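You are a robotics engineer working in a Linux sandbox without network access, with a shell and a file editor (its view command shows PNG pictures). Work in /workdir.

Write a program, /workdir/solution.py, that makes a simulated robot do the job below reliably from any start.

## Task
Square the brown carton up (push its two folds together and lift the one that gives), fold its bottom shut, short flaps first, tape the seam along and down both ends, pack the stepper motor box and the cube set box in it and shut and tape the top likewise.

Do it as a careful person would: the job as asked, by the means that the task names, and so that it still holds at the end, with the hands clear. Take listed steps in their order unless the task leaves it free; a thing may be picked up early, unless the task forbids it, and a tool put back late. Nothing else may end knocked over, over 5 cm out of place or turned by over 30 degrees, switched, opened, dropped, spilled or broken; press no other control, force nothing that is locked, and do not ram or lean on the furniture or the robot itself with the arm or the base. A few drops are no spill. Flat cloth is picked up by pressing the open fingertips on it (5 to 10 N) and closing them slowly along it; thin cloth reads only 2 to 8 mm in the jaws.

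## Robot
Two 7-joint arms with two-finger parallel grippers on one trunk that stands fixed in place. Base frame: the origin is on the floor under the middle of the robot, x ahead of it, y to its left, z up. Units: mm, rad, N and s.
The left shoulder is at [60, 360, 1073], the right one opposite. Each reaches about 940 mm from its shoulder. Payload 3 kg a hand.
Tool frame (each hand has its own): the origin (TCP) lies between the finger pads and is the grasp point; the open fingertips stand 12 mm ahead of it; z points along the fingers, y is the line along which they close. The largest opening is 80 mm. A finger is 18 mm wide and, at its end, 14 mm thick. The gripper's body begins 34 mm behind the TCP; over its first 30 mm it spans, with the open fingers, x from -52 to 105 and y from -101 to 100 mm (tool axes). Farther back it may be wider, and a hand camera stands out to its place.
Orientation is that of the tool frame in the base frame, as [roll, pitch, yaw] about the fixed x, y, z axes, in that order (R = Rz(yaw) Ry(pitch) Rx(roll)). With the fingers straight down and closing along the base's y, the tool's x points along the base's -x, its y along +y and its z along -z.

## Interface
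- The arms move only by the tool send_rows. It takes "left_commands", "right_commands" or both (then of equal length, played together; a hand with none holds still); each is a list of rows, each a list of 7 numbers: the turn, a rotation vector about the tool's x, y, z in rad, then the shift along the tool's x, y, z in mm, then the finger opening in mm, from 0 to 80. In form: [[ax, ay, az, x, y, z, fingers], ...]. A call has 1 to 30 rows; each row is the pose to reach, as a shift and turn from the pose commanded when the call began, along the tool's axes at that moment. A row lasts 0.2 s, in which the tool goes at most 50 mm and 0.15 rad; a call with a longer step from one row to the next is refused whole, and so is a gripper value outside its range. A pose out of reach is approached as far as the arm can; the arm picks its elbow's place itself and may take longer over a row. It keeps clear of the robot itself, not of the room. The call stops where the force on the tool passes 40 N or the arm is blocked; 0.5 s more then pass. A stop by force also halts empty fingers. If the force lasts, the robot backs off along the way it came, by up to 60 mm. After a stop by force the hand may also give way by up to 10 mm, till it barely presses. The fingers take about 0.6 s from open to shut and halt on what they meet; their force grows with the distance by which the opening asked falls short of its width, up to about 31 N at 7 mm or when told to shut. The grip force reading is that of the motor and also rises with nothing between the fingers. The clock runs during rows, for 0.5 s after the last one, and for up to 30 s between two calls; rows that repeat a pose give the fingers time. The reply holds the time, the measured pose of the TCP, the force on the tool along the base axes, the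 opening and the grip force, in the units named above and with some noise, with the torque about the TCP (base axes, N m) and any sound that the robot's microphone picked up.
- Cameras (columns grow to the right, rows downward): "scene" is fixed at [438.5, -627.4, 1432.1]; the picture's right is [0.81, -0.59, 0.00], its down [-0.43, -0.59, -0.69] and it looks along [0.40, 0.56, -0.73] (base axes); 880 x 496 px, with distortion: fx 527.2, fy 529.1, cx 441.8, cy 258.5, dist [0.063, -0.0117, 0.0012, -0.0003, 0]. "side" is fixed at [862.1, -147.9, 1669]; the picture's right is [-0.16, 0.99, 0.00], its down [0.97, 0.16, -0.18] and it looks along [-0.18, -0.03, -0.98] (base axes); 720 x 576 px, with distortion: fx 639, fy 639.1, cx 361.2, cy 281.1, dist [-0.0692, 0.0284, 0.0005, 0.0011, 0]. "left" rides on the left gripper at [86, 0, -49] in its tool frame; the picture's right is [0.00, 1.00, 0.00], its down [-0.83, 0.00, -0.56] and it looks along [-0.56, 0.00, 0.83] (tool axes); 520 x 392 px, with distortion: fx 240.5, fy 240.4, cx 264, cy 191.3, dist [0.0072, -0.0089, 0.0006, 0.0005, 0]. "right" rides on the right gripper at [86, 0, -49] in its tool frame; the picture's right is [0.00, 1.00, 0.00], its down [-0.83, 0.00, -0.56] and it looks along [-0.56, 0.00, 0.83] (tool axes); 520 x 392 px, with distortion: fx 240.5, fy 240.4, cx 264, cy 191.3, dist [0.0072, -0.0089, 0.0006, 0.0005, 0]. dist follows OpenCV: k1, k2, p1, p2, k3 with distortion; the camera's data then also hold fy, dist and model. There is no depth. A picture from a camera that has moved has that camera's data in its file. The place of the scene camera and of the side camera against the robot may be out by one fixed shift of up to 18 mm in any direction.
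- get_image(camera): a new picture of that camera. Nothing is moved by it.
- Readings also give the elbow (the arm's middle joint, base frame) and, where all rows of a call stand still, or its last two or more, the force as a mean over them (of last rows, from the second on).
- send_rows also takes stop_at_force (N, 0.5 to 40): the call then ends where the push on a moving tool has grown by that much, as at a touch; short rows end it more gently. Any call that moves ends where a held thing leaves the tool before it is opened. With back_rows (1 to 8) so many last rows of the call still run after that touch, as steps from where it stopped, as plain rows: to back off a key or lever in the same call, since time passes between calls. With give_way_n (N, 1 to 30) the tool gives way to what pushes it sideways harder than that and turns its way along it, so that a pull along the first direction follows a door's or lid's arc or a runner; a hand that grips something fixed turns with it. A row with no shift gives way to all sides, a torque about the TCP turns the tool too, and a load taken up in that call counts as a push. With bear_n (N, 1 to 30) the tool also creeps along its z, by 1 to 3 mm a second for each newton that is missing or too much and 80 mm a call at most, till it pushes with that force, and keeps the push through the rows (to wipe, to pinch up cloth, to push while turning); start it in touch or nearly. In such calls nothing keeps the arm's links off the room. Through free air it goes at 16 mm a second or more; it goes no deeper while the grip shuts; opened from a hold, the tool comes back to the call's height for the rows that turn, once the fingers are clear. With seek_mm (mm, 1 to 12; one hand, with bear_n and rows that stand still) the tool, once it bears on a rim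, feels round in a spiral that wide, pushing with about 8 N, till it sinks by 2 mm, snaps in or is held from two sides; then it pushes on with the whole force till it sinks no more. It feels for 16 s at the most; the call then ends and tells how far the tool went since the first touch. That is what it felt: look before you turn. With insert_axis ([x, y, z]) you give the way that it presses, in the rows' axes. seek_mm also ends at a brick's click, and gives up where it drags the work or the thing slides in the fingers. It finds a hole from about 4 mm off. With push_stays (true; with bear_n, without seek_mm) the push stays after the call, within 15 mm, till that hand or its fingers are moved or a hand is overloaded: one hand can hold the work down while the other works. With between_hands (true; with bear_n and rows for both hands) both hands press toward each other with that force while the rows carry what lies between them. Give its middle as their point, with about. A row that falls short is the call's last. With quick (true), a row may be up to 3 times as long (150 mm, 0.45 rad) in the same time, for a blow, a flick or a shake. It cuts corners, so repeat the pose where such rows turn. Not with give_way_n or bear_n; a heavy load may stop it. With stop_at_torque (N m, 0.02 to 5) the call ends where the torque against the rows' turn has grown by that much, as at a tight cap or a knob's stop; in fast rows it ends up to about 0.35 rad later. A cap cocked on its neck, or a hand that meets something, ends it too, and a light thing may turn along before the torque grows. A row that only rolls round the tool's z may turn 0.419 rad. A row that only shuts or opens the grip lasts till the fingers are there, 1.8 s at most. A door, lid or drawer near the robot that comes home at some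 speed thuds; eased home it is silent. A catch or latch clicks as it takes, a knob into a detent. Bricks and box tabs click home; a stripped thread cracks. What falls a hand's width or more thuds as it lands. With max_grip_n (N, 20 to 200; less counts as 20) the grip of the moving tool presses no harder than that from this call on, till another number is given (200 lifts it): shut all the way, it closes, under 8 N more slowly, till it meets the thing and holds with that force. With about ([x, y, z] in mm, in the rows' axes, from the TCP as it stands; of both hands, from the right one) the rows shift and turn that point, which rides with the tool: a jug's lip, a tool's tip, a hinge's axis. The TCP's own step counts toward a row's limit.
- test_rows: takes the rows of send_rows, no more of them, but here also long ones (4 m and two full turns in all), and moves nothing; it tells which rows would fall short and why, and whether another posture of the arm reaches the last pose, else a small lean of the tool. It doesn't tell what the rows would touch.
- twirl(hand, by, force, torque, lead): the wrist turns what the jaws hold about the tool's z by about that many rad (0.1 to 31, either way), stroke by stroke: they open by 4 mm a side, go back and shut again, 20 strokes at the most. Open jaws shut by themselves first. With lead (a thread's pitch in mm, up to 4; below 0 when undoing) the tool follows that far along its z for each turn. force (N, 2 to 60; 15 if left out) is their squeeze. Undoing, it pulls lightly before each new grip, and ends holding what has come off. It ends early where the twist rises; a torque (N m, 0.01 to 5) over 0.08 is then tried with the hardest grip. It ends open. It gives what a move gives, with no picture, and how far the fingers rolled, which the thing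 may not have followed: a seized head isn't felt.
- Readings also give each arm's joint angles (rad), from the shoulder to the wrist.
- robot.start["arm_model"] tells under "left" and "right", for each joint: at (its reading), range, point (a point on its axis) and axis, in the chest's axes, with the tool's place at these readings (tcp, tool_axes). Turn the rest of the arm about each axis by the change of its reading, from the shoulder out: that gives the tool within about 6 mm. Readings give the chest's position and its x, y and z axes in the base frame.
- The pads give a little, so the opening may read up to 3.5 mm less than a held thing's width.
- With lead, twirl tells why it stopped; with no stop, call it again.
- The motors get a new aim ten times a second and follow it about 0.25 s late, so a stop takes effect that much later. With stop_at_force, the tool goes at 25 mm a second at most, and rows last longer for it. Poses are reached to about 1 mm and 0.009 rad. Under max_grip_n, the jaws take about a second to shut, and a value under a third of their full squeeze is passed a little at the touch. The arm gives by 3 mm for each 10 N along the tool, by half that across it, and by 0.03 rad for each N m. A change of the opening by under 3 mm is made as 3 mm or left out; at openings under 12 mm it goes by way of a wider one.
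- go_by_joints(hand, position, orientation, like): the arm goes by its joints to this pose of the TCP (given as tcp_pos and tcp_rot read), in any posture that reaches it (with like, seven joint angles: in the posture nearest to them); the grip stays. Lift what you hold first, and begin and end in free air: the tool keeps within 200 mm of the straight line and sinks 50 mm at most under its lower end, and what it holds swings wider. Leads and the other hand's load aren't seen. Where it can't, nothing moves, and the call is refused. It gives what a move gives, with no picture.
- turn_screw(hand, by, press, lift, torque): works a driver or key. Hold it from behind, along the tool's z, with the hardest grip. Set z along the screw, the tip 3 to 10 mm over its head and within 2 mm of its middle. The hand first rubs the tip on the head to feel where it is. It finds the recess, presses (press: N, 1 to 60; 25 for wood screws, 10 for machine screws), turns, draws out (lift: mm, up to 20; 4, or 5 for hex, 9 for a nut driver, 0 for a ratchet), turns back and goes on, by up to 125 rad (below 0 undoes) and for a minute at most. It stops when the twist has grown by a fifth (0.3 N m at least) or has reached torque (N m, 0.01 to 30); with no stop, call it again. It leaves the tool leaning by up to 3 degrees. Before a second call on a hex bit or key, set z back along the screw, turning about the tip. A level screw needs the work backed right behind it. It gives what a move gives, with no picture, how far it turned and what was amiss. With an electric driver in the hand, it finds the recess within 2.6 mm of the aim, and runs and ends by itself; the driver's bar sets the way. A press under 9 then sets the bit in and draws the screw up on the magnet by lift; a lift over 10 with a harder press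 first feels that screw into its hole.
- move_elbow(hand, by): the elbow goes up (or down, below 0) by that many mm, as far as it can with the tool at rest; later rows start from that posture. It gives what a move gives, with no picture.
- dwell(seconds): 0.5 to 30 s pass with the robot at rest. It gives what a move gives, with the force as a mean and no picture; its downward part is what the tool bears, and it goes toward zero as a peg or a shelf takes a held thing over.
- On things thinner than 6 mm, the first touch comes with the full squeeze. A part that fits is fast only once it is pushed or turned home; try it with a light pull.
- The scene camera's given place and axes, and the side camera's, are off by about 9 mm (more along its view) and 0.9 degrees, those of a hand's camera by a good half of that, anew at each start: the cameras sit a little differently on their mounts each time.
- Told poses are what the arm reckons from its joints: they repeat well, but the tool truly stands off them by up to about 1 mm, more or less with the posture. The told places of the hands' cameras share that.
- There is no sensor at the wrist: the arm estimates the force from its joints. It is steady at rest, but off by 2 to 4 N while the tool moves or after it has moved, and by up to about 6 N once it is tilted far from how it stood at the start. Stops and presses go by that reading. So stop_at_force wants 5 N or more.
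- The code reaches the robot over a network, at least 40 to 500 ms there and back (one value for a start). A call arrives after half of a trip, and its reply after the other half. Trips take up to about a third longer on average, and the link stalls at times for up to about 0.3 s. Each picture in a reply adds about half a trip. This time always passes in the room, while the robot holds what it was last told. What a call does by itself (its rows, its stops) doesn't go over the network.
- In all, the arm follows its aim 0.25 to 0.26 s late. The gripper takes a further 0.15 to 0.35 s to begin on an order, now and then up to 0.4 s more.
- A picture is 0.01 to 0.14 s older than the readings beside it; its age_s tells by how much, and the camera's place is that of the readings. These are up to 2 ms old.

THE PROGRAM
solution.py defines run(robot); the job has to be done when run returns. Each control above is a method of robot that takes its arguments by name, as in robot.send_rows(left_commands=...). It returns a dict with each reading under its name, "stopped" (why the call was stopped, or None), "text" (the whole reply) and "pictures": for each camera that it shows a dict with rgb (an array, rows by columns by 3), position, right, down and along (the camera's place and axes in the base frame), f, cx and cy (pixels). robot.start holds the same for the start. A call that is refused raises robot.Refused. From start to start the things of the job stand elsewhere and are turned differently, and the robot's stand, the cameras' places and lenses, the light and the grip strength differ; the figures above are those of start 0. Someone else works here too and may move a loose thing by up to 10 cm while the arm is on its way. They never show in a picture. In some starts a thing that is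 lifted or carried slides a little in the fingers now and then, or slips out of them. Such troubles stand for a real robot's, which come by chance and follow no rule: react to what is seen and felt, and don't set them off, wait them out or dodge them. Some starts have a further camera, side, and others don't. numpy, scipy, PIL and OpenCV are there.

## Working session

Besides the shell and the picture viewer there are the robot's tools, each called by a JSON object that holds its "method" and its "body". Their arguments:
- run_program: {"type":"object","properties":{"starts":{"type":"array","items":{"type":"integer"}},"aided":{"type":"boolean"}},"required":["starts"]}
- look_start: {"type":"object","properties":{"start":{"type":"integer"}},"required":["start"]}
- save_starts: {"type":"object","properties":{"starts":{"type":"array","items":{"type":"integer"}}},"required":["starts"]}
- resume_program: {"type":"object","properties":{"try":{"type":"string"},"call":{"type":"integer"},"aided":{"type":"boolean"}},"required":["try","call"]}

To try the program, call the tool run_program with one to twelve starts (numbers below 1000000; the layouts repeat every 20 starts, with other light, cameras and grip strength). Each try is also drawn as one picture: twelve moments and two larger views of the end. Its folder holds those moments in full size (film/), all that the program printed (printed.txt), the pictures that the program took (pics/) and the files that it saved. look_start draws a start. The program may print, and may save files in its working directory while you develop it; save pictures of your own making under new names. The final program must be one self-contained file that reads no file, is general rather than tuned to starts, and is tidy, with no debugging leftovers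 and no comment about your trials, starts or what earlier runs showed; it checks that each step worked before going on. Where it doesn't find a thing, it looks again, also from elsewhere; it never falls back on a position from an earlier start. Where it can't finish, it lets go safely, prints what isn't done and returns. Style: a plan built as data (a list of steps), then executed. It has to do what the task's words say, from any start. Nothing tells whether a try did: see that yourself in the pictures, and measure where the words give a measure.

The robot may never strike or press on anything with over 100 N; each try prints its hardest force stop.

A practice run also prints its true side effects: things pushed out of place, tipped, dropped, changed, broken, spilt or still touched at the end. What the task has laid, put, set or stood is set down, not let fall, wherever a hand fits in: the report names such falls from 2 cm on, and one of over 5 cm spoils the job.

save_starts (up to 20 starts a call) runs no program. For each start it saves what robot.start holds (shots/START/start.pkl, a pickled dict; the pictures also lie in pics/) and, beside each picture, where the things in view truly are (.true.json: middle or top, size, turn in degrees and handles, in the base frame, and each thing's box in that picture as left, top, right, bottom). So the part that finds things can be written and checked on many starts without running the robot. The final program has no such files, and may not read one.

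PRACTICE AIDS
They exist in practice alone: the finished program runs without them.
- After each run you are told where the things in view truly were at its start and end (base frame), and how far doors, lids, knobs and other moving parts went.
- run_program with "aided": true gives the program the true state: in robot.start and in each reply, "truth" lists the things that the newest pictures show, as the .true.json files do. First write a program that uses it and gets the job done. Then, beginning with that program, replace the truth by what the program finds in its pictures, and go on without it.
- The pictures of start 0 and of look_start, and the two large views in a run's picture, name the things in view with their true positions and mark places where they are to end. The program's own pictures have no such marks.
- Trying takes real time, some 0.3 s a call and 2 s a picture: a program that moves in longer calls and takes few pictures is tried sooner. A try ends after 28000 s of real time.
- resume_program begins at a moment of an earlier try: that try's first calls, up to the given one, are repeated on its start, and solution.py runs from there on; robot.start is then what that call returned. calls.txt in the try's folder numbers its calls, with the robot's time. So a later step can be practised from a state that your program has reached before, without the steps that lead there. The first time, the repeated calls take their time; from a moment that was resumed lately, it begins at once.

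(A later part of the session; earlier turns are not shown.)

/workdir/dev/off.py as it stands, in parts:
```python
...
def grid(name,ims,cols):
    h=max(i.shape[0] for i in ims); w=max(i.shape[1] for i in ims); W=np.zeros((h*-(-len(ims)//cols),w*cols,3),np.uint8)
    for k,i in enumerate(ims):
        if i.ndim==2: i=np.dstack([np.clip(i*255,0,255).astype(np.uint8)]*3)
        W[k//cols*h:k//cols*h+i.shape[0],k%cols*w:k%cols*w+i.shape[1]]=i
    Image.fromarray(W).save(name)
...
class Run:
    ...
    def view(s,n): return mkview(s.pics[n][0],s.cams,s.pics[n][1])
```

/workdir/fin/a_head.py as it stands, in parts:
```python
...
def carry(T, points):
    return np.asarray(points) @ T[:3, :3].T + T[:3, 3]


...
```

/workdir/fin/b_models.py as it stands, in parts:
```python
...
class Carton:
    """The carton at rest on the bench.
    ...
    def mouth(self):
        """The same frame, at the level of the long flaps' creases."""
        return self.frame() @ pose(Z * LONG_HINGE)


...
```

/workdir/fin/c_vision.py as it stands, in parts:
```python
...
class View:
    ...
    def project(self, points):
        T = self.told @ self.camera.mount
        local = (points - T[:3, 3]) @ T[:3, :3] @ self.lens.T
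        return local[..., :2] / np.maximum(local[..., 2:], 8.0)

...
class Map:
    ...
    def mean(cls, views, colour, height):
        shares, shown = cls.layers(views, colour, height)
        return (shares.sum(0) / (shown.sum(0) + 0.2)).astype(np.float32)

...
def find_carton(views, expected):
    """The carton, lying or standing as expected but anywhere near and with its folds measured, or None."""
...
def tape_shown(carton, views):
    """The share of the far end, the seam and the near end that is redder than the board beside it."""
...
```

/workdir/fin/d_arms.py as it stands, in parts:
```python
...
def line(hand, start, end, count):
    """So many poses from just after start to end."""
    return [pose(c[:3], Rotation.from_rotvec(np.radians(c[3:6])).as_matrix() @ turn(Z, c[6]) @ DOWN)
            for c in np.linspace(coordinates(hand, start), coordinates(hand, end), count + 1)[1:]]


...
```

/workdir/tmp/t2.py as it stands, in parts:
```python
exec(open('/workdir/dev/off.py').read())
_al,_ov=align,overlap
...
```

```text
truly, at the end (base frame, mm): brown carton middle [705.0, 0.0, 787.0], turned -15.0 degrees; stepper motor box middle [652.0, -67.0, 772.0], turned 166.0 degrees; brown carton inside top [687.0, -69.0, 748.0], turned -15.0 degrees; cube set box middle [727.0, -88.0, 762.0], turned 166.0 degrees; brown carton back top flap middle [683.0, -105.0, 833.0], turned to 90.1 degrees (shut 90.0, open 0.0); brown carton back wall middle [674.0, -140.0, 787.0], turned to 92.6 degrees (shut 90.0, open 0.0); brown carton left top flap middle [626.0, -51.0, 829.0], turned to 90.0 degrees (shut 90.0, open 0.0); brown carton left wall middle [591.0, -44.0, 787.0], turned to 87.4 degrees (shut 90.0, open 0.0); brown carton right top flap middle [753.0,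 -88.0, 829.0], turned to 90.0 degrees (shut 90.0, open 0.0)
truly, parts that move: brown carton back bottom flap turns from 90 (shut) to 0 (open) degrees: 0 at the start, -55.9 to 90.5 on the way, 90 at the end; brown carton right bottom flap turns from 90 (shut) to 0 (open) degrees: -0 at the start, -0 to 157.5 on the way, 89.7 at the end; brown carton back wall turns from 90 (shut) to 0 (open) degrees: 178 at the start, 45 to 178 on the way, 92.6 at the end; brown carton front bottom flap turns from 90 (shut) to 0 (open) degrees: 0 at the start, -54.6 to 90.5 on the way, 90 at the end; brown carton back top flap turns from 90 (shut) to 0 (open) degrees: 0 at the start, -73.2 to 91.2 on the way, 90.1 at the end; brown carton left bottom flap turns from 90 (shut) to 0 (open) degrees: 0 at the start, 0 to 154.5 on the way, 89.7 at the end; brown carton left wall turns from 90 (shut) to 0 (open) degrees: 2 at the start, 2 to 135 on the way, 87.4 at the end; brown carton front top flap turns from 90 (shut) to 0 (open) degrees: 0 at the start, -62.6 to 90.3 on the way, 90.3 at the end
#360 The carton is packed, shut and taped.

start 5: the program ran to its end; ended at 814 s after 359 calls; force stops 0; side effects: none; picture: runs/040_start5/film.png
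truly, at the start (base frame, mm): brown carton middle [723.0, -180.0, 742.0], turned -98.0 degrees; stepper motor box middle [770.0, -10.0, 765.0], turned 113.0 degrees; brown carton inside top [683.0, -174.0, 813.0], turned -98.0 degrees; cube set box middle [680.0, 98.0, 755.0], turned 0.0 degrees; brown carton back bottom flap middle [623.0, -307.0, 751.0], turned to 0.0 degrees (shut 90.0, open 0.0); brown carton right bottom flap middle [623.0, -338.0, 744.0], turned to -0.0 degrees (shut 90.0, open 0.0); brown carton front bottom flap middle [642.0, -169.0, 742.0], turned to 0.0 degrees (shut 90.0, open 0.0); brown carton left bottom flap middle [650.0, -140.0, 748.0], turned to 0.0 degrees (shut 90.0, open 0.0); brown carton back wall middle [704.0, -318.0, 751.0], turned to 178.0 degrees (shut 90.0, open 0.0); brown carton right wall middle [700.0, -348.0, 744.0], turned to 2.0 degrees (shut 90.0, open 0.0); brown carton left wall middle [727.0, -150.0, 748.0], turned to 2.0 degrees (shut 90.0, open 0.0); brown carton back top flap middle [784.0, -329.0, 751.0], turned to 0.0 degrees (shut 90.0, open 0.0)
truly, at the end (base frame, mm): brown carton middle [714.0, -5.0, 856.0], turned 168.0 degrees; stepper motor box middle [795.0, 247.0, 765.0], turned 0.0 degrees; brown carton inside top [698.0, -75.0, 896.0], turned 168.0 degrees; cube set box middle [595.0, 248.0, 755.0], turned 0.0 degrees; brown carton back wall middle [677.0, -143.0, 856.0], turned to 92.7 degrees (shut 90.0, open 0.0); brown carton back bottom flap middle [684.0, -109.0, 902.0], turned to 89.8 degrees (shut 90.0, open 0.0); brown carton right bottom flap middle [630.0, -61.0, 895.0], turned to 95.0 degrees (shut 90.0, open 0.0); brown carton right wall middle [596.0, -52.0, 856.0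], turned to 87.3 degrees (shut 90.0, open 0.0); brown carton back top flap middle [677.0, -143.0, 775.0], turned to 1.0 degrees (shut 90.0, open 0.0); brown carton left bottom flap middle [760.0, -87.0, 897.0], turned to 92.2 degrees (shut 90.0, open 0.0); brown carton front bottom flap middle [706.0, -39.0, 902.0], turned to 90.4 degrees (shut 90.0, open 0.0); brown carton right top flap middle [596.0, -52.0, 779.0], turned to 0.0 degrees (shut 90.0, open 0.0)
truly, parts that move: brown carton back bottom flap turns from 90 (shut) to 0 (open) degrees: 0 at the start, -52.8 to 90.5 on the way, 89.8 at the end; brown carton right bottom flap turns from 90 (shut) to 0 (open) degrees: -0 at the start, -0 to 156.9 on the way, 95 at the end; brown carton front bottom flap turns from 90 (shut) to 0 (open) degrees: 0 at the start, -54 to 90.4 on the way, 90.4 at the end; brown carton left bottom flap turns from 90 (shut) to 0 (open) degrees: 0 at the start, 0 to 152.5 on the way, 92.2 at the end; brown carton back wall turns from 90 (shut) to 0 (open) degrees: 178 at the start, 45 to 178 on the way, 92.7 at the end; brown carton right wall turns from 90 (shut) to 0 (open) degrees: 2 at the start, 2 to 135 on the way, 87.3 at the end; brown carton left wall turns from 90 (shut) to 0 (open) degrees: 2 at the start, 2 to 135 on the way, 87.3 at the end; brown carton back top flap turns from 90 (shut) to 0 (open) degrees: 0 at the start, -1 to 2.6 on the way, 1 at the end
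#191 Trouble (tape the bottom): the tape does not cover the seam and both ends.
#248 Trouble (tape the bottom): the tape does not cover the seam and both ends.
#306 Trouble (tape the bottom): the tape does not cover the seam and both ends.
#355 Trouble (tape the bottom): stopped in row 13 (right hand): the held thing left the tool.
#359 Not done: tape the bottom; turn the carton over; spread the long top flaps; pack the stepper motor box; pack the cube set box; fold the short top flaps; fold the long top

start 7: the program ran to its end; ended at 878 s after 367 calls; force stops 0; side effects: none; picture: runs/040_start7/film.png
truly, at the start (base frame, mm): brown carton middle [757.0, -136.0, 742.0], turned -91.0 degrees; stepper motor box middle [874.0, 112.0, 765.0], turned 76.0 degrees; brown carton inside top [718.0, -135.0, 813.0], turned -91.0 degrees; cube set box middle [721.0, 61.0, 755.0], turned 60.0 degrees; brown carton back bottom flap middle [673.0, -274.0, 751.0], turned to 0.0 degrees (shut 90.0, open 0.0); brown carton right bottom flap middle [676.0, -304.0, 744.0], turned to -0.0 degrees (shut 90.0, open 0.0); brown carton back wall middle [754.0, -276.0, 751.0], turned to 178.0 degrees (shut 90.0, open 0.0); brown carton right wall middle [753.0, -306.0, 744.0], turned to 2.0 degrees (shut 90.0, open 0.0); brown carton front bottom flap middle [676.0, -134.0, 742.0], turned to 0.0 degrees (shut 90.0, open 0.0); brown carton left bottom flap middle [681.0, -104.0, 748.0], turned to 0.0 degrees (shut 90.0, open 0.0); brown carton right top flap middle [831.0, -308.0, 744.0], turned to -0.0 degrees (shut 90.0, open 0.0); brown carton back top flap middle [835.0, -278.0, 751.0], turned to 0.0 degrees (shut 90.0, open 0.0); brown carton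 left wall middle [758.0, -106.0, 748.0], turned to 2.0 degrees (shut 90.0, open 0.0); brown carton front top flap middle [839.0, -138.0, 742.0], turned to 0.0 degrees (shut 90.0, open 0.0); brown carton left top flap middle [835.0, -108.0, 748.0], turned to 0.0 degrees (shut 90.0, open 0.0); red tape gun middle [827.0, -550.0, 769.0], turned 20.0 degrees
truly, at the end (base frame, mm): brown carton middle [708.0, -11.0, 856.0], turned 167.0 degrees; stepper motor box middle [645.0, 345.0, 765.0], turned 0.0 degrees; brown carton inside top [693.0, -81.0, 896.0], turned 167.0 degrees; cube set box middle [795.0, 343.0, 755.0], turned 0.0 degrees; brown carton back wall middle [670.0, -149.0, 856.0], turned to 92.8 degrees (shut 90.0, open 0.0); brown carton back bottom flap middle [678.0, -114.0, 902.0], turned to 90.2 degrees (shut 90.0, open 0.0); brown carton right bottom flap middle [624.0, -67.0, 895.0], turned to 94.8 degrees (shut 90.0, open 0.0); brown carton right wall middle [590.0, -58.0, 856.0], turned to 87.2 degrees (shut 90.0, open 0.0); brown carton back top flap middle [671.0, -149.0, 775.0], turned to 0.4 degrees (shut 90.0, open 0.0); brown carton left bottom flap middle [754.0, -93.0, 897.0], turned to 91.6 degrees (shut 90.0, open 0.0); brown carton front bottom flap middle [701.0, -45.0, 902.0], turned to 90.4 degrees (shut 90.0, open 0.0); brown carton right top flap middle [590.0, -57.0, 779.0], turned to 0.0 degrees (shut 90.0, open 0.0); brown carton left wall middle [789.0, -103.0, 856.0], turned to 87.2 degrees (shut 90.0, open 0.0)
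truly, parts that move: brown carton back bottom flap turns from 90 (shut) to 0 (open) degrees: 0 at the start, -54.1 to 90.5 on the way, 90.2 at the end; brown carton right bottom flap turns from 90 (shut) to 0 (open) degrees: -0 at the start, -0 to 157.1 on the way, 94.8 at the end; brown carton back wall turns from 90 (shut) to 0 (open) degrees: 178 at the start, 45 to 178 on the way, 92.8 at the end; brown carton right wall turns from 90 (shut) to 0 (open) degrees: 2 at the start, 2 to 135 on the way, 87.2 at the end; brown carton front bottom flap turns from 90 (shut) to 0 (open) degrees: 0 at the start, -55.5 to 90.4 on the way, 90.4 at the end; brown carton left bottom flap turns from 90 (shut) to 0 (open) degrees: 0 at the start, 0 to 151.8 on the way, 91.6 at the end; brown carton right top flap turns from 90 (shut) to 0 (open) degrees: -0 at the start, -0 to -0 on the way, 0 at the end; brown carton back top flap turns from 90 (shut) to 0 (open) degrees: 0 at the start, -1.7 to 1.2 on the way, 0.4 at the end
#191 Trouble (tape the bottom): the tape does not cover the seam and both ends.
#249 Trouble (tape the bottom): the tape does not cover the seam and both ends.
#306 Trouble (tape the bottom): the tape does not cover the seam and both ends.
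#363 Trouble (tape the bottom): the tape does not cover the seam and both ends.
#367 Not done: tape the bottom; turn the carton over; spread the long top flaps; pack the stepper motor box; pack the cube set box; fold the short top flaps; fold the long top

start 8: the program ran to its end; ended at 852 s after 390 calls; force stops 1, the hardest at 40 N; side effects: none; picture: runs/040_start8/film.png
truly, at the start (base frame, mm): stepper motor box middle [889.0, 99.0, 765.0], turned 68.0 degrees; brown carton inside top [755.0, -138.0, 813.0], turned 119.0 degrees; cube set box middle [817.0, 210.0, 755.0], turned -45.0 degrees; brown carton left top flap middle [668.0, -221.0, 748.0], turned to 0.0 degrees (shut 90.0, open 0.0); brown carton front top flap middle [650.0, -197.0, 742.0], turned to 0.0 degrees (shut 90.0, open 0.0); brown carton back top flap middle [581.0, -75.0, 751.0], turned to 0.0 degrees (shut 90.0, open 0.0); brown carton left wall middle [735.0, -183.0, 748.0], turned to 2.0 degrees (shut 90.0, open 0.0); brown carton right top flap middle [570.0, -46.0, 744.0], turned to -0.0 degrees (shut 90.0, open 0.0); brown carton back wall middle [652.0, -35.0, 751.0], turned to 178.0 degrees (shut 90.0, open 0.0); brown carton right wall middle [638.0, -9.0, 744.0], turned to 2.0 degrees (shut 90.0, open 0.0); brown carton right bottom flap middle [705.0, 29.0, 744.0], turned to -0.0 degrees (shut 90.0, open 0.0); brown carton back bottom flap middle [723.0, 5.0, 751.0], turned to 0.0 degrees (shut 90.0, open 0.0); brown carton left bottom flap middle [803.0, -146.0, 748.0], turned to 0.0 degrees (shut 90.0, open 0.0); brown carton front bottom flap middle [792.0, -117.0, 742.0], turned to 0.0 degrees (shut 90.0, open 0.0); red tape gun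 middle [760.0, -493.0, 769.0], turned 22.0 degrees
truly, at the end (base frame, mm): brown carton middle [705.0, 4.0, 787.0], turned -15.0 degrees; stepper motor box middle [651.0, -61.0, 772.0], turned 166.0 degrees; brown carton inside top [686.0, -65.0, 748.0], turned -15.0 degrees; cube set box middle [728.0, -82.0, 762.0], turned 165.0 degrees; brown carton back top flap middle [683.0, -101.0, 833.0], turned to 90.1 degrees (shut 90.0, open 0.0); brown carton back wall middle [673.0, -136.0, 787.0], turned to 92.6 degrees (shut 90.0, open 0.0); brown carton left top flap middle [626.0, -47.0, 829.0], turned to 90.0 degrees (shut 90.0, open 0.0); red tape gun middle [763.0, -495.0, 769.0], turned 23.0 degrees; brown carton left wall middle [591.0, -39.0, 787.0], turned to 87.4 degrees (shut 90.0, open 0.0)
truly, parts that move: brown carton left top flap turns from 90 (shut) to 0 (open) degrees: 0 at the start, 0 to 115.7 on the way, 90 at the end; brown carton front top flap turns from 90 (shut) to 0 (open) degrees: 0 at the start, -63.9 to 90.3 on the way, 90.3 at the end; brown carton back top flap turns from 90 (shut) to 0 (open) degrees: 0 at the start, -72.4 to 91.2 on the way, 90.1 at the end; brown carton left wall turns from 90 (shut) to 0 (open) degrees: 2 at the start, 2 to 135 on the way, 87.4 at the end; brown carton right top flap turns from 90 (shut) to 0 (open) degrees: -0 at the start, -0 to 120.5 on the way, 90 at the end; brown carton back wall turns from 90 (shut) to 0 (open) degrees: 178 at the start, 45 to 178 on the way, 92.6 at the end; brown carton right wall turns from 90 (shut) to 0 (open) degrees: 2 at the start, 2 to 135 on the way, 87.4 at the end; brown carton right bottom flap turns from 90 (shut) to 0 (open) degrees: -0 at the start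, -0 to 157.1 on the way, 89.7 at the end
#308 Trouble (fold the long top flaps): stopped in row 6 (right hand): the force on the tool passed its limit at 40 N (the readings are from after the stop).
#390 The carton is packed, shut and taped.

start 9: the program ran to its end; ended at 460 s after 210 calls; force stops 1, the hardest at 40 N; side effects: none; picture: runs/040_start9/film.png
truly, at the start (base frame, mm): brown carton middle [684.0, -207.0, 742.0], turned -76.0 degrees; stepper motor box middle [628.0, -1.0, 765.0], turned 151.0 degrees; brown carton inside top [646.0, -216.0, 813.0], turned -76.0 degrees; cube set box middle [816.0, 277.0, 755.0], turned -24.0 degrees; brown carton front bottom flap middle [605.0, -226.0, 742.0], turned to 0.0 degrees (shut 90.0, open 0.0); brown carton left bottom flap middle [602.0, -196.0, 748.0], turned to 0.0 degrees (shut 90.0, open 0.0); brown carton back bottom flap middle [639.0, -362.0, 751.0], turned to 0.0 degrees (shut 90.0, open 0.0); brown carton right bottom flap middle [650.0, -390.0, 744.0], turned to -0.0 degrees (shut 90.0, open 0.0); brown carton left wall middle [677.0, -178.0, 748.0], turned to 2.0 degrees (shut 90.0, open 0.0); brown carton back wall middle [718.0, -343.0, 751.0], turned to 178.0 degrees (shut 90.0, open 0.0)
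truly, at the end (base frame, mm): brown carton middle [703.0, -9.0, 856.0], turned 165.0 degrees; stepper motor box middle [796.0, 347.0, 765.0], turned 0.0 degrees; brown carton inside top [685.0, -78.0, 896.0], turned 165.0 degrees; cube set box middle [595.0, 347.0, 755.0], turned 180.0 degrees; brown carton back bottom flap middle [674.0, -125.0, 928.0], turned to 43.5 degrees (shut 90.0, open 0.0); brown carton back wall middle [668.0, -148.0, 856.0], turned to 89.4 degrees (shut 90.0, open 0.0); brown carton right bottom flap middle [621.0, -61.0, 895.0], turned to 95.5 degrees (shut 90.0, open 0.0); brown carton right wall middle [587.0, -53.0, 856.0], turned to 90.6 degrees (shut 90.0, open 0.0); brown carton back top flap middle [668.0, -148.0, 775.0], turned to 1.2 degrees (shut 90.0, open 0.0); brown carton left bottom flap middle [749.0, -96.0, 894.0], turned to 96.6 degrees (shut 90.0, open 0.0); brown carton front bottom flap middle [696.0, -33.0, 927.0], turned to 45.0 degrees (shut 90.0, open 0.0); brown carton right top flap middle [587.0, -53.0, 779.0], turned to -0.0 degrees (shut 90.0, open 0.0); brown carton left wall middle [784.0, -104.0, 856.0], turned to 90.6 degrees (shut 90.0, open 0.0)
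truly, parts that move: brown carton front bottom flap turns from 90 (shut) to 0 (open) degrees: 0 at the start, -54.9 to 86.1 on the way, 45 at the end; brown carton left bottom flap turns from 90 (shut) to 0 (open) degrees: 0 at the start, 0 to 159.5 on the way, 96.6 at the end; brown carton back bottom flap turns from 90 (shut) to 0 (open) degrees: 0 at the start, -55.6 to 79.9 on the way, 43.5 at the end; brown carton right bottom flap turns from 90 (shut) to 0 (open) degrees: -0 at the start, -0 to 157.7 on the way, 95.5 at the end; brown carton left wall turns from 90 (shut) to 0 (open) degrees: 2 at the start, 2 to 135 on the way, 90.6 at the end; brown carton back wall turns from 90 (shut) to 0 (open) degrees: 178 at the start, 45 to 178 on the way, 89.4 at the end; brown carton back top flap turns from 90 (shut) to 0 (open) degrees: 0 at the start, -0.9 to 1.7 on the way, 1.2 at the end; brown carton front top flap turns from 90 (shut) to 0 (open) degrees: 0 at the start, -0.5 to 4.3 on the way, 0.5 at the end
#143 Trouble (fold the short bottom flaps): a pose is out of reach.
#169 Trouble (fold the long bottom flaps): stopped in row 6 (right hand): the force on the tool passed its limit at 40 N (the readings are from after the stop).
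#179 Trouble (spread the long bottom flaps): a pose is out of reach.
#188 Trouble (spread the long bottom flaps): a pose is out of reach.
#197 Trouble (spread the long bottom flaps): a pose is out of reach.
#206 Trouble (spread the long bottom flaps): a pose is out of reach.
#210 Not done: spread the long bottom flaps; fold the short bottom flaps; fold the long bottom flaps; tape the bottom; turn the carton over; spread the long top flaps; pack th

start 10: the program ran to its end; ended at 995 s after 385 calls; force stops 0; side effects: none; picture: runs/040_start10/film.png
truly, at the start (base frame, mm): brown carton middle [744.0, -113.0, 742.0], turned -119.0 degrees; stepper motor box middle [759.0, 201.0, 765.0], turned 37.0 degrees; brown carton inside top [710.0, -93.0, 813.0], turned -119.0 degrees; cube set box middle [782.0, 96.0, 755.0], turned 37.0 degrees; brown carton back bottom flap middle [605.0, -195.0, 751.0], turned to 0.0 degrees (shut 90.0, open 0.0); brown carton back wall middle [676.0, -235.0, 751.0], turned to 178.0 degrees (shut 90.0, open 0.0); brown carton right bottom flap middle [594.0, -223.0, 744.0], turned to -0.0 degrees (shut 90.0, open 0.0); brown carton right wall middle [661.0, -261.0, 744.0], turned to 2.0 degrees (shut 90.0, open 0.0); brown carton back top flap middle [747.0, -274.0, 751.0], turned to 0.0 degrees (shut 90.0, open 0.0); brown carton right top flap middle [729.0, -299.0, 744.0], turned to -0.0 degrees (shut 90.0, open 0.0); brown carton front bottom flap middle [673.0, -73.0, 742.0], turned to 0.0 degrees (shut 90.0, open 0.0); brown carton left bottom flap middle [692.0, -49.0, 748.0], turned to 0.0 degrees (shut 90.0, open 0.0); brown carton left wall middle [759.0, -86.0, 748.0], turned to 2.0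 degrees (shut 90.0, open 0.0); brown carton front top flap middle [815.0, -152.0, 742.0], turned to 0.0 degrees (shut 90.0, open 0.0); brown carton left top flap middle [827.0, -124.0, 748.0], turned to 0.0 degrees (shut 90.0, open 0.0)
truly, at the end (base frame, mm): brown carton middle [704.0, 4.0, 787.0], turned -14.0 degrees; stepper motor box middle [649.0, -61.0, 772.0], turned 166.0 degrees; brown carton inside top [687.0, -65.0, 748.0], turned -14.0 degrees; cube set box middle [726.0, -83.0, 762.0], turned -12.0 degrees; brown carton back top flap middle [685.0, -102.0, 833.0], turned to 90.1 degrees (shut 90.0, open 0.0); brown carton back wall middle [676.0, -137.0, 787.0], turned to 92.7 degrees (shut 90.0, open 0.0); brown carton left top flap middle [626.0, -49.0, 829.0], turned to 90.0 degrees (shut 90.0, open 0.0); brown carton left wall middle [591.0, -42.0, 787.0], turned to 87.3 degrees (shut 90.0, open 0.0)
truly, parts that move: brown carton back bottom flap turns from 90 (shut) to 0 (open) degrees: 0 at the start, -55.4 to 90.5 on the way, 90 at the end; brown carton back wall turns from 90 (shut) to 0 (open) degrees: 178 at the start, 45 to 178 on the way, 92.7 at the end; brown carton right bottom flap turns from 90 (shut) to 0 (open) degrees: -0 at the start, -0 to 157.9 on the way, 89.7 at the end; brown carton right wall turns from 90 (shut) to 0 (open) degrees: 2 at the start, 2 to 135 on the way, 87.3 at the end; brown carton back top flap turns from 90 (shut) to 0 (open) degrees: 0 at the start, -76.3 to 91.1 on the way, 90.1 at the end; brown carton right top flap turns from 90 (shut) to 0 (open) degrees: -0 at the start, -0 to 118.5 on the way, 90 at the end; brown carton front bottom flap turns from 90 (shut) to 0 (open) degrees: 0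 at the start, -52.3 to 90.5 on the way, 90 at the end; brown carton left bottom flap turns from 90 (shut) to 0 (open) degrees: 0 at the start, 0 to 159 on the way, 89.7 at the end
#303 Trouble (fold the long top flaps): a pose is out of reach.
#385 The carton is packed, shut and taped.

start 11: the program ran to its end; ended at 877 s after 368 calls; force stops 0; side effects: none; picture: runs/040_start11/film.png
truly, at the start (base frame, mm): brown carton middle [728.0, -37.0, 742.0], turned -101.0 degrees; stepper motor box middle [777.0, 125.0, 765.0], turned 148.0 degrees; brown carton inside top [689.0, -29.0, 813.0], turned -101.0 degrees; cube set box middle [738.0, 232.0, 755.0], turned -112.0 degrees; brown carton back bottom flap middle [621.0, -158.0, 751.0], turned to 0.0 degrees (shut 90.0, open 0.0); brown carton right bottom flap middle [619.0, -189.0, 744.0], turned to -0.0 degrees (shut 90.0, open 0.0); brown carton right wall middle [695.0, -204.0, 744.0], turned to 2.0 degrees (shut 90.0, open 0.0); brown carton back wall middle [701.0, -174.0, 751.0], turned to 178.0 degrees (shut 90.0, open 0.0); brown carton front bottom flap middle [648.0, -21.0, 742.0], turned to 0.0 degrees (shut 90.0, open 0.0); brown carton left bottom flap middle [658.0, 8.0, 748.0], turned to 0.0 degrees (shut 90.0, open 0.0); brown carton right top flap middle [771.0, -219.0, 744.0], turned to -0.0 degrees (shut 90.0, open 0.0); brown carton back top flap middle [780.0, -190.0, 751.0], turned to 0.0 degrees (shut 90.0, open 0.0); red tape gun middle [739.0, -426.0, 769.0], turned 11.0 degrees; brown carton left wall middle [734.0, -8.0, 748.0], turned to 2.0 degrees (shut 90.0, open 0.0)
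truly, at the end (base frame, mm): brown carton middle [712.0, -10.0, 856.0], turned 167.0 degrees; stepper motor box middle [795.0, 347.0, 765.0], turned 179.0 degrees; brown carton inside top [696.0, -80.0, 896.0], turned 167.0 degrees; cube set box middle [597.0, 347.0, 755.0], turned -180.0 degrees; brown carton back wall middle [677.0, -149.0, 856.0], turned to 91.1 degrees (shut 90.0, open 0.0); brown carton back bottom flap middle [685.0, -115.0, 902.0], turned to 90.4 degrees (shut 90.0, open 0.0); brown carton right bottom flap middle [630.0, -66.0, 895.0], turned to 94.9 degrees (shut 90.0, open 0.0); brown carton right wall middle [595.0, -57.0, 856.0], turned to 88.9 degrees (shut 90.0, open 0.0); brown carton back top flap middle [677.0, -149.0, 775.0], turned to 0.5 degrees (shut 90.0, open 0.0); red tape gun middle [741.0, -431.0, 769.0], turned 12.0 degrees; brown carton left bottom flap middle [759.0, -94.0, 895.0], turned to 94.6 degrees (shut 90.0, open 0.0); brown carton front bottom flap middle [704.0, -45.0, 902.0], turned to 90.6 degrees (shut 90.0, open 0.0); brown carton right top flap middle [595.0, -57.0, 779.0], turned to 0.0 degrees (shut 90.0, open 0.0)
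truly, parts that move: brown carton back bottom flap turns from 90 (shut) to 0 (open) degrees: 0 at the start, -53.8 to 90.7 on the way, 90.4 at the end; brown carton right bottom flap turns from 90 (shut) to 0 (open) degrees: -0 at the start, -0 to 156.9 on the way, 94.9 at the end; brown carton right wall turns from 90 (shut) to 0 (open) degrees: 2 at the start, 2 to 135 on the way, 88.9 at the end; brown carton back wall turns from 90 (shut) to 0 (open) degrees: 178 at the start, 45 to 178 on the way, 91.1 at the end; brown carton front bottom flap turns from 90 (shut) to 0 (open) degrees: 0 at the start, -57.4 to 90.6 on the way, 90.6 at the end; brown carton left bottom flap turns from 90 (shut) to 0 (open) degrees: 0 at the start, 0 to 156.3 on the way, 94.6 at the end; brown carton right top flap turns from 90 (shut) to 0 (open) degrees: -0 at the start, -0 to 0.1 on the way, 0 at the end; brown carton back top flap turns from 90 (shut) to 0 (open) degrees: 0 at the start, -1.5 to 1 on the way, 0.5 at the end
#191 Trouble (tape the bottom): the tape does not cover the seam and both ends.
#248 Trouble (tape the bottom): the tape does not cover the seam and both ends.
#306 Trouble (tape the bottom): the tape does not cover the seam and both ends.
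#364 Trouble (tape the bottom): the tape does not cover the seam and both ends.
#368 Not done: tape the bottom; turn the carton over; spread the long top flaps; pack the stepper motor box; pack the cube set box; fold the short top flaps; fold the long top

start 12: the program ran to its end; ended at 952 s after 427 calls; force stops 0; side effects: none; picture: runs/040_start12/film.png
truly, at the start (base frame, mm): brown carton middle [686.0, -72.0, 742.0], turned -63.0 degrees; stepper motor box middle [896.0, -38.0, 765.0], turned -93.0 degrees; brown carton inside top [650.0, -89.0, 813.0], turned -63.0 degrees; cube set box middle [822.0, 106.0, 755.0], turned 92.0 degrees; brown carton back bottom flap middle [677.0, -233.0, 751.0], turned to 0.0 degrees (shut 90.0, open 0.0); brown carton front bottom flap middle [613.0, -108.0, 742.0], turned to 0.0 degrees (shut 90.0, open 0.0); brown carton right bottom flap middle [694.0, -258.0, 744.0], turned to -0.0 degrees (shut 90.0, open 0.0); brown carton left bottom flap middle [603.0, -80.0, 748.0], turned to 0.0 degrees (shut 90.0, open 0.0); brown carton back wall middle [749.0, -196.0, 751.0], turned to 178.0 degrees (shut 90.0, open 0.0); brown carton right wall middle [763.0, -223.0, 744.0], turned to 2.0 degrees (shut 90.0, open 0.0); brown carton left wall middle [672.0, -45.0, 748.0], turned to 2.0 degrees (shut 90.0, open 0.0); brown carton back top flap middle [822.0, -159.0, 751.0], turned to 0.0 degrees (shut 90.0, open 0.0); brown carton left top flap middle [741.0, -10.0, 748.0], turned to 0.0 degrees (shut 90.0, open 0.0); brown carton front top flap middle [758.0, -35.0, 742.0], turned to 0.0 degrees (shut 90.0, open 0.0)
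truly, at the end (base frame, mm): brown carton middle [706.0, -1.0, 787.0], turned -14.0 degrees; stepper motor box middle [649.0, -63.0, 772.0], turned -15.0 degrees; brown carton inside top [688.0, -71.0, 748.0], turned -14.0 degrees; cube set box middle [729.0, -85.0, 762.0], turned 165.0 degrees; brown carton back top flap middle [683.0, -107.0, 833.0], turned to 90.1 degrees (shut 90.0, open 0.0); brown carton back wall middle [674.0, -141.0, 787.0], turned to 91.4 degrees (shut 90.0, open 0.0); brown carton left top flap middle [626.0, -54.0, 829.0], turned to 90.0 degrees (shut 90.0, open 0.0); brown carton left wall middle [591.0, -46.0, 787.0], turned to 88.6 degrees (shut 90.0, open 0.0); brown carton right top flap middle [754.0, -88.0, 829.0], turned to 90.0 degrees (shut 90.0, open 0.0)
truly, parts that move: brown carton back bottom flap turns from 90 (shut) to 0 (open) degrees: 0 at the start, -54 to 90.6 on the way, 90 at the end; brown carton front bottom flap turns from 90 (shut) to 0 (open) degrees: 0 at the start, -59.1 to 90.7 on the way, 90 at the end; brown carton right bottom flap turns from 90 (shut) to 0 (open) degrees: -0 at the start, -0 to 157 on the way, 89.7 at the end; brown carton left bottom flap turns from 90 (shut) to 0 (open) degrees: 0 at the start, 0 to 161.2 on the way, 89.7 at the end; brown carton back wall turns from 90 (shut) to 0 (open) degrees: 178 at the start, 45 to 178 on the way, 91.4 at the end; brown carton right wall turns from 90 (shut) to 0 (open) degrees: 2 at the start, 2 to 135 on the way, 88.6 at the end; brown carton left wall turns from 90 (shut) to 0 (open) degrees: 2 at the start, 2 to 135 on the way, 88.6 at the end; brown carton back top flap turns from 90 (shut) to 0 (open) degrees: 0 at the start, -70.9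 to 91.6 on the way, 90.1 at the end
#37 Trouble (move the boxes out of the way): the stepper motor box is not where it was.
#177 Trouble (fold the short bottom flaps): a pose is out of reach.
#427 The carton is packed, shut and taped.

start 13: the program ran to its end; ended at 601 s after 295 calls; force stops 0; side effects: none; picture: runs/040_start13/film.png
truly, at the start (base frame, mm): brown carton middle [782.0, -232.0, 742.0], turned -112.0 degrees; stepper motor box middle [784.0, 151.0, 765.0], turned 9.0 degrees; brown carton inside top [745.0, -217.0, 813.0], turned -112.0 degrees; cube set box middle [754.0, 25.0, 755.0], turned -82.0 degrees; brown carton back bottom flap middle [654.0, -331.0, 751.0], turned to 0.0 degrees (shut 90.0, open 0.0); brown carton right bottom flap middle [646.0, -361.0, 744.0], turned to -0.0 degrees (shut 90.0, open 0.0); brown carton right wall middle [718.0, -390.0, 744.0], turned to 2.0 degrees (shut 90.0, open 0.0); brown carton back wall middle [729.0, -362.0, 751.0], turned to 178.0 degrees (shut 90.0, open 0.0); brown carton front bottom flap middle [706.0, -202.0, 742.0], turned to 0.0 degrees (shut 90.0, open 0.0); brown carton left bottom flap middle [721.0, -175.0, 748.0], turned to 0.0 degrees (shut 90.0, open 0.0); brown carton right top flap middle [790.0, -419.0, 744.0], turned to -0.0 degrees (shut 90.0, open 0.0); brown carton back top flap middle [805.0, -392.0, 751.0], turned to 0.0 degrees (shut 90.0, open 0.0); brown carton left wall middle [793.0, -204.0, 748.0], turned to 2.0 degrees (shut 90.0, open 0.0); brown carton front top flap middle [857.0, -262.0, 742.0], turned to 0.0 degrees (shut 90.0, open 0.0)
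truly, at the end (base frame, mm): brown carton middle [709.0, -4.0, 856.0], turned 167.0 degrees; stepper motor box middle [594.0, 292.0, 765.0], turned 0.0 degrees; brown carton inside top [693.0, -74.0, 896.0], turned 167.0 degrees; cube set box middle [796.0, 292.0, 755.0], turned -180.0 degrees; brown carton back wall middle [671.0, -143.0, 856.0], turned to 92.7 degrees (shut 90.0, open 0.0); brown carton back bottom flap middle [679.0, -108.0, 902.0], turned to 90.2 degrees (shut 90.0, open 0.0); brown carton right bottom flap middle [625.0, -60.0, 895.0], turned to 95.5 degrees (shut 90.0, open 0.0); brown carton right wall middle [591.0, -51.0, 856.0], turned to 87.3 degrees (shut 90.0, open 0.0); brown carton back top flap middle [671.0, -142.0, 775.0], turned to 1.4 degrees (shut 90.0, open 0.0); brown carton left bottom flap middle [755.0, -87.0, 895.0], turned to 95.0 degrees (shut 90.0, open 0.0); brown carton front bottom flap middle [701.0, -39.0, 902.0], turned to 90.4 degrees (shut 90.0, open 0.0); brown carton right top flap middle [591.0, -51.0, 779.0], turned to 0.0 degrees (shut 90.0, open 0.0)
truly, parts that move: brown carton back bottom flap turns from 90 (shut) to 0 (open) degrees: 0 at the start, -53.9 to 90.5 on the way, 90.2 at the end; brown carton right bottom flap turns from 90 (shut) to 0 (open) degrees: -0 at the start, -0 to 158.3 on the way, 95.5 at the end; brown carton right wall turns from 90 (shut) to 0 (open) degrees: 2 at the start, 2 to 135 on the way, 87.3 at the end; brown carton back wall turns from 90 (shut) to 0 (open) degrees: 178 at the start, 45 to 178 on the way, 92.7 at the end; brown carton front bottom flap turns from 90 (shut) to 0 (open) degrees: 0 at the start, -54 to 90.5 on the way, 90.4 at the end; brown carton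 left bottom flap turns from 90 (shut) to 0 (open) degrees: 0 at the start, 0 to 157.1 on the way, 95 at the end; brown carton right top flap turns from 90 (shut) to 0 (open) degrees: -0 at the start, -0 to -0 on the way, 0 at the end; brown carton back top flap turns from 90 (shut) to 0 (open) degrees: 0 at the start, -0.6 to 1.8 on the way, 1.4 at the end
#64 Trouble (move the boxes out of the way): stopped in row 15 (left hand): the held thing left the tool.
#237 Trouble (tape the bottom): the tape does not cover the seam and both ends.
#254 Trouble (tape the bottom): the tape gun is not where it was.
#272 Trouble (tape the bottom): the tape gun is not where it was.
#290 Trouble (tape the bottom): the tape gun is not where it was.
#295 Not done: tape the bottom; turn the carton over; spread the long top flaps; pack the stepper motor box; pack the cube set box; fold the short top flaps; fold the long top
```

```bash
cd /workdir; for s in 0 1 3 4 5 7 8 10 11 12 13; do echo -n "$s: "; grep "= tape_shown" runs/040_start$s/log.txt | awk '{printf "%s %s %s %s | ",$1,$4,$5,$6}'; echo; done; for s in 0 1 3 4 5 7 8 9 10 11 12 13; do echo -n "$s: "; grep "= carton_shift" runs/040_start$s/log.txt | awk '{printf "%.0f ",$4}'; echo; done
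cat > tmp/t1.py <<'E'
exec(open('/workdir/dev/off.py').read())
def wall(v,c,sgn):
    m=c.mouth(); ys=np.arange(-70,70,.66); zs=np.arange(10,-100,-.66)
    P=np.stack(np.broadcast_arrays(np.full((len(zs),1),103.3*sgn),ys[None],zs[:,None]),-1)
    px=v.project(carry(m,P)); im=cv2.remap(v.rgb,px[...,0].astype('f4'),px[...,1].astype('f4'),cv2.INTER_CUBIC)
    im=np.clip((im.astype(float)-im.mean())*2.2+128,0,255).astype('u1')
    for z in range(0,-100,-20): cv2.line(im,(0,int((10-z)*1.5)),(12,int((10-z)*1.5)),(255,255,0),1)
    return im
ims=[]
for a in sys.argv[1:]:
    s,n=a.split(':'); n=int(n); r=Run(s)
    k,e=[(k,e) for m,k,e in r.log['finds'] if m==n][0]; e=Carton(*[tuple(x) if isinstance(x,list) else x for x in e]); vs=[r.view(i) for i in range(n-k+1,n+1)]
    c=find_carton(vs,e); im=np.hstack([wall(vs[-1],c,1),wall(vs[0],c,-1)]); cv2.putText(im,a[9:]+' %.1f %.1f %.1f'%tuple(tape_shown(c,vs)),(20,160),0,.5,(0,0,255)); ims.append(im)
grid('/workdir/tmp/m.png',ims,4)
E
python tmp/t1.py 040_start0:207 040_start5:191 040_start5:248 040_start5:306 040_start7:191 040_start7:363 040_start11:191 040_start11:364 040_start13:237
```

```text
0: #207 (1.00 1.00 0.60) | #264 (1.00 1.00 1.00) | #428 (1.00 1.00 1.00) | 
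1: #214 (1.00 1.00 1.00) | #394 (1.00 1.00 1.00) | 
3: #229 (1.00 1.00 1.00) | #407 (1.00 1.00 1.00) | 
4: #192 (0.90 1.00 1.00) | #356 (1.00 1.00 1.00) | 
5: 
7: #191 (0.00 1.00 1.00) | #249 (0.00 1.00 1.00) | #306 (0.00 1.00 1.00) | #363 (0.00 1.00 1.00) | 
8: #205 (1.00 1.00 1.00) | #386 (1.00 1.00 1.00) | 
10: #201 (1.00 1.00 1.00) | #381 (1.00 1.00 1.00) | 
11: #191 (0.70 1.00 1.00) | #248 (0.30 1.00 1.00) | #306 (0.20 1.00 1.00) | #364 (0.00 1.00 1.00) | 
12: #259 (1.00 1.00 1.00) | #423 (1.00 1.00 1.00) | 
13: #237 (0.80 0.88 0.10) | 
0: 2 0 2 3 2 4 6 6 4 6 2 2 8 3 5 2 6 
1: 3 2 0 2 2 3 2 2 2 1 1 7 2 2 0 2 2 2 
3: 2 0 1 5 2 2 2 2 0 0 2 3 1 6 0 1 0 2 2 0 
4: 2 2 4 1 0 0 2 4 5 2 4 2 3 2 2 
5: 0 0 0 2 2 1 2 3 0 1 
7: 2 0 3 3 1 2 2 2 2 2 
8: 2 2 2 5 1 0 2 0 2 3 0 6 0 3 2 2 2 1 
9: 4 2 3 0 0 3 2 0 1 
10: 2 2 0 2 2 3 1 4 2 4 2 7 2 3 2 0 0 3 
11: 2 2 2 1 0 3 2 2 4 2 
12: 2 1 2 1 3 5 3 2 2 7 3 6 3 6 2 1 2 3 
13: 10 0 2 4 2 1 0 2 0 0 0 
```

View /workdir/tmp/m.png

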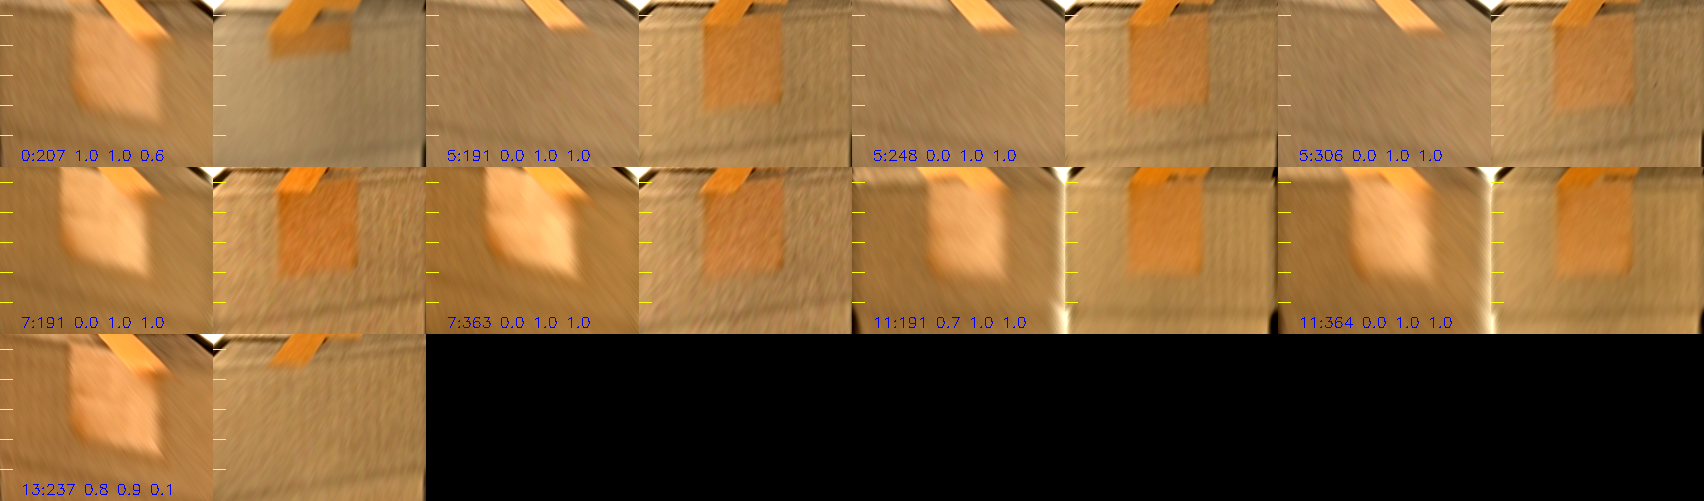

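```bash
cd /workdir && cat > lg.sh <<'E'
#!/bin/bash
# lg.sh run from to [width]
awk -v a=$2 -v b=$3 '{n=substr($1,2)+0} n>=a && n<=b' runs/$1/log.txt | grep -v " test " | sed 's/ run_tape tape//; s/ take_gun tape/ take/; s/ travel look/ look/' | cut -c1-${4:-200}
E
chmod +x lg.sh; ./lg.sh 040_start5 146 191 | sed -E 's/ l\[[^o]*o[0-9.]+( T\[[^]]*\])? r/ r/'
```

```text
#146 301s  travel come_to_carton tape l[621,-53,993] e[-0.2,-0,0] F[-1,1,-1] o45.9 
#147 pic left come_to_carton tape C[690,-73,856] y165.0 t90 w87 b(53,92,53,95) S[795,247,765] y0.0 Q[595,248,755] y0.0 G[830,-627,769] y6.0
#147 = carton_shift 2.37 0.1s
#148 304s  tape l[621,-54,931] e[-0.1,-0.8,3] F[-2,2,6] o45.3 
#149 306s  tape l[621,-54,919] e[-0.1,-0.6,4.6] F[-0,0,8] o45.0 
#150 309s  travel take r[786,-648,880] e[-0.2,0.4,-0.2] F[2,1,-0] o60.1 T[0.02,0.21,-0.25] 
#151 pic right take C[690,-73,856] y165.0 t90 w87 b(89,92,89,95) S[795,247,765] y0.0 Q[595,248,755] y0.0 G[830,-627,769] y6.0
#151 = find_gun T[830.4,-627.5,770.1] y5.9 z0.0 0.2s
#152 310s  take r[786,-649,816] e[0.1,0.2,0.8] F[1,0,-1] o60.1 T[-0.04,0.19,-0.19] 
#153 312s  take r[786,-649,769] e[-0.2,0.3,-0.7] F[0,0,0] o60.1 
#154 315s  jaws take r[786,-649,770] e[-0.5,0.4,-0.5] F[2,0,0] o22.0 
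#155 322s  take r[709,-367,1127] e[-0.4,-0.8,-0.2] F[-0,0,-4] o22.0 T[0.25,0.41,-0.22] 
#156 323s  take r[724,-291,1160] e[-0.2,-0.2,-0.3] F[-0,-1,-6] o22.0 T[0.32,0.17,-0.26] 
#157 326s  r[852,-120,1120] e[0.1,-0,-1] F[-1,-1,-6] o22.0 T[0.21,0.34,-0.42] 
#158 328s  roll r[852,-120,1040] e[-0.2,0.1,-0.2] F[-0,-0,-6] o22.0 T[0.2,0.29,-0.18] 
#159 329s  roll meet r[840,-117,1040] e[-0.3,-0.1,-0] F[0,-0,-6] o22.0 T[0.19,0.29,-0.15] 
#160 330s  roll meet r[833,-114,1040] e[-0.5,0.3,-0.1] F[-1,-2,-6] o22.0 T[0.24,0.19,-0.24] 
#161 332s  roll meet r[831,-114,1041] e[0.5,-0.6,0.8] F[2,-2,-5] o22.0 
#162 333s  roll r[826,-113,1040] e[0.7,-0.5,-0.1] F[4,-1,-6] o22.3 T[0.05,-0.39,-0.21] 
#163 338s  roll r[819,-110,1105] e[-0.2,0.3,-0.3] F[0,-1,-6] o22.0 T[0.34,0.45,-0.16] 
#164 340s  roll meet r[798,-104,1114] e[-0.2,-0.2,-0.6] F[-1,-0,-6] o22.0 T[0.21,0.32,-0.32] 
#165 341s  roll meet r[797,-104,1107] e[-0.5,0.5,0.1] F[-0,1,-6] o22.0 T[0.24,0.36,-0.3] 
#166 342s  roll meet r[798,-104,1106] e[-0.3,0.2,2.2] F[1,-2,1] o22.0 T[0.17,0.28,-0.14] heard: rip 
#167 348s  roll r[700,-77,1106] e[0.4,-0.7,3.4] F[2,-1,6] o22.0 heard: rip, rip, rip 
#168 350s  l[614,-40,957] e[-0.1,0.4,-0.4] F[-1,-0,-2] o45.9 T[0.05,-0.29,0] 
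#169 355s  l[706,-17,926] e[-0.7,-0.2,0.1] F[2,-1,0] o80.0 
#170 357s  l[706,-16,918] e[-0.1,0.5,8.3] F[0,-0,19] o79.7 T[0.22,0.28,-0.08] 
#171 364s  roll r[572,-39,1111] e[-0.4,-0.3,0.1] F[0,-1,-6] o22.0 T[0.35,0.37,-0.15] heard: rip, rip, rip 
#172 371s  roll r[388,13,957] e[-0.5,-0.2,0.1] F[0,-1,-6] o22.0 T[0.33,0.56,-0.22] 
#173 372s  roll meet r[392,13,937] e[-0.7,0.2,0.1] F[0,-0,-4] o22.0 T[0.19,0.48,-0.3] 
#174 374s  roll meet r[399,11,938] e[-0.5,0,0.5] F[-1,1,-6] o22.0 T[0.37,0.46,-0.42] 
#175 375s  roll meet r[401,10,937] e[-2.5,0.8,0.4] F[-6,2,-5] o22.0 T[0.4,0.67,-0.45] heard: rip 
#176 378s  roll r[402,10,893] e[-3.2,0.8,-0.2] F[-6,2,-6] o22.0 T[0.46,0.61,-0.37] heard: rip 
#177 382s  roll r[452,-5,988] e[-0.9,0.2,0] F[-2,-1,-6] o22.0 T[0.35,0.58,-0.34] 
#178 384s  roll r[505,-20,1026] e[-0.3,-0.4,0.5] F[-2,0,-7] o22.3 T[0.59,0.81,-0.15] heard: snap 
#179 386s  roll r[468,-9,1026] e[-0.7,0.1,-0.1] F[0,0,-7] o22.3 T[0.48,0.34,-0.11] 
#180 388s  l[706,-16,931] e[0.1,0.1,0.8] F[3,-1,-0] o80.0 T[0.08,0.25,-0.33] 
#181 391s  r[578,-248,1163] e[0.1,0.3,-0.1] F[-0,-1,-3] o22.0 T[0.03,0.44,-0.21] 
#182 398s  put_gun_back tape r[650,-649,1000] e[-0.4,0.3,-0.6] F[2,1,-5] o22.0 T[-0.23,0.55,-0.25] 
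#183 400s  put_gun_back tape r[786,-649,786] e[-0,0.2,0.7] F[1,1,-1] o22.0 T[-0.31,-0.02,-0.32] 
#184 403s  put_gun_back tape r[786,-649,771] e[-0.3,0.3,0.1] F[1,1,-2] o22.0 T[-0.13,0.18,-0.18] 
#185 405s  jaws put_gun_back tape r[786,-648,770] e[-0.5,0.7,-0.7] F[1,1,-0] o60.1 T[0,0.25,-0.13] 
#186 406s  put_gun_back tape r[786,-649,879] e[-0.8,0.1,-1.1] F[1,-0,-2] o60.1 
#188 407s  look see_carton tape r[786,-649,937] e[-0.5,0.6,-0.6] F[0,2,0] o60.1 
#189 412s  look see_carton tape r[754,-184,1042] e[-0.3,-0.1,-0.6] F[0,1,1] o80.0 
#190 pic left look see_carton tape C[691.5,-72.5,856] y165.0 t90 w87 b(90,92,90,95) S[795,247,765] y0.0 Q[595,248,755] y0.0
#191 pic right look see_carton tape C[691.5,-72.5,856] y165.0 t90 w87 b(90,92,90,95) S[795,247,765] y0.0 Q[595,248,755] y0.0
#191 = find_carton C[691.4,-73] y-15.4 w88.1 f[85,90,63,89] r0 p0 b741.1 0.4s
#191 PRINT Trouble (tape the bottom): the tape does not cover the seam and both ends.
```

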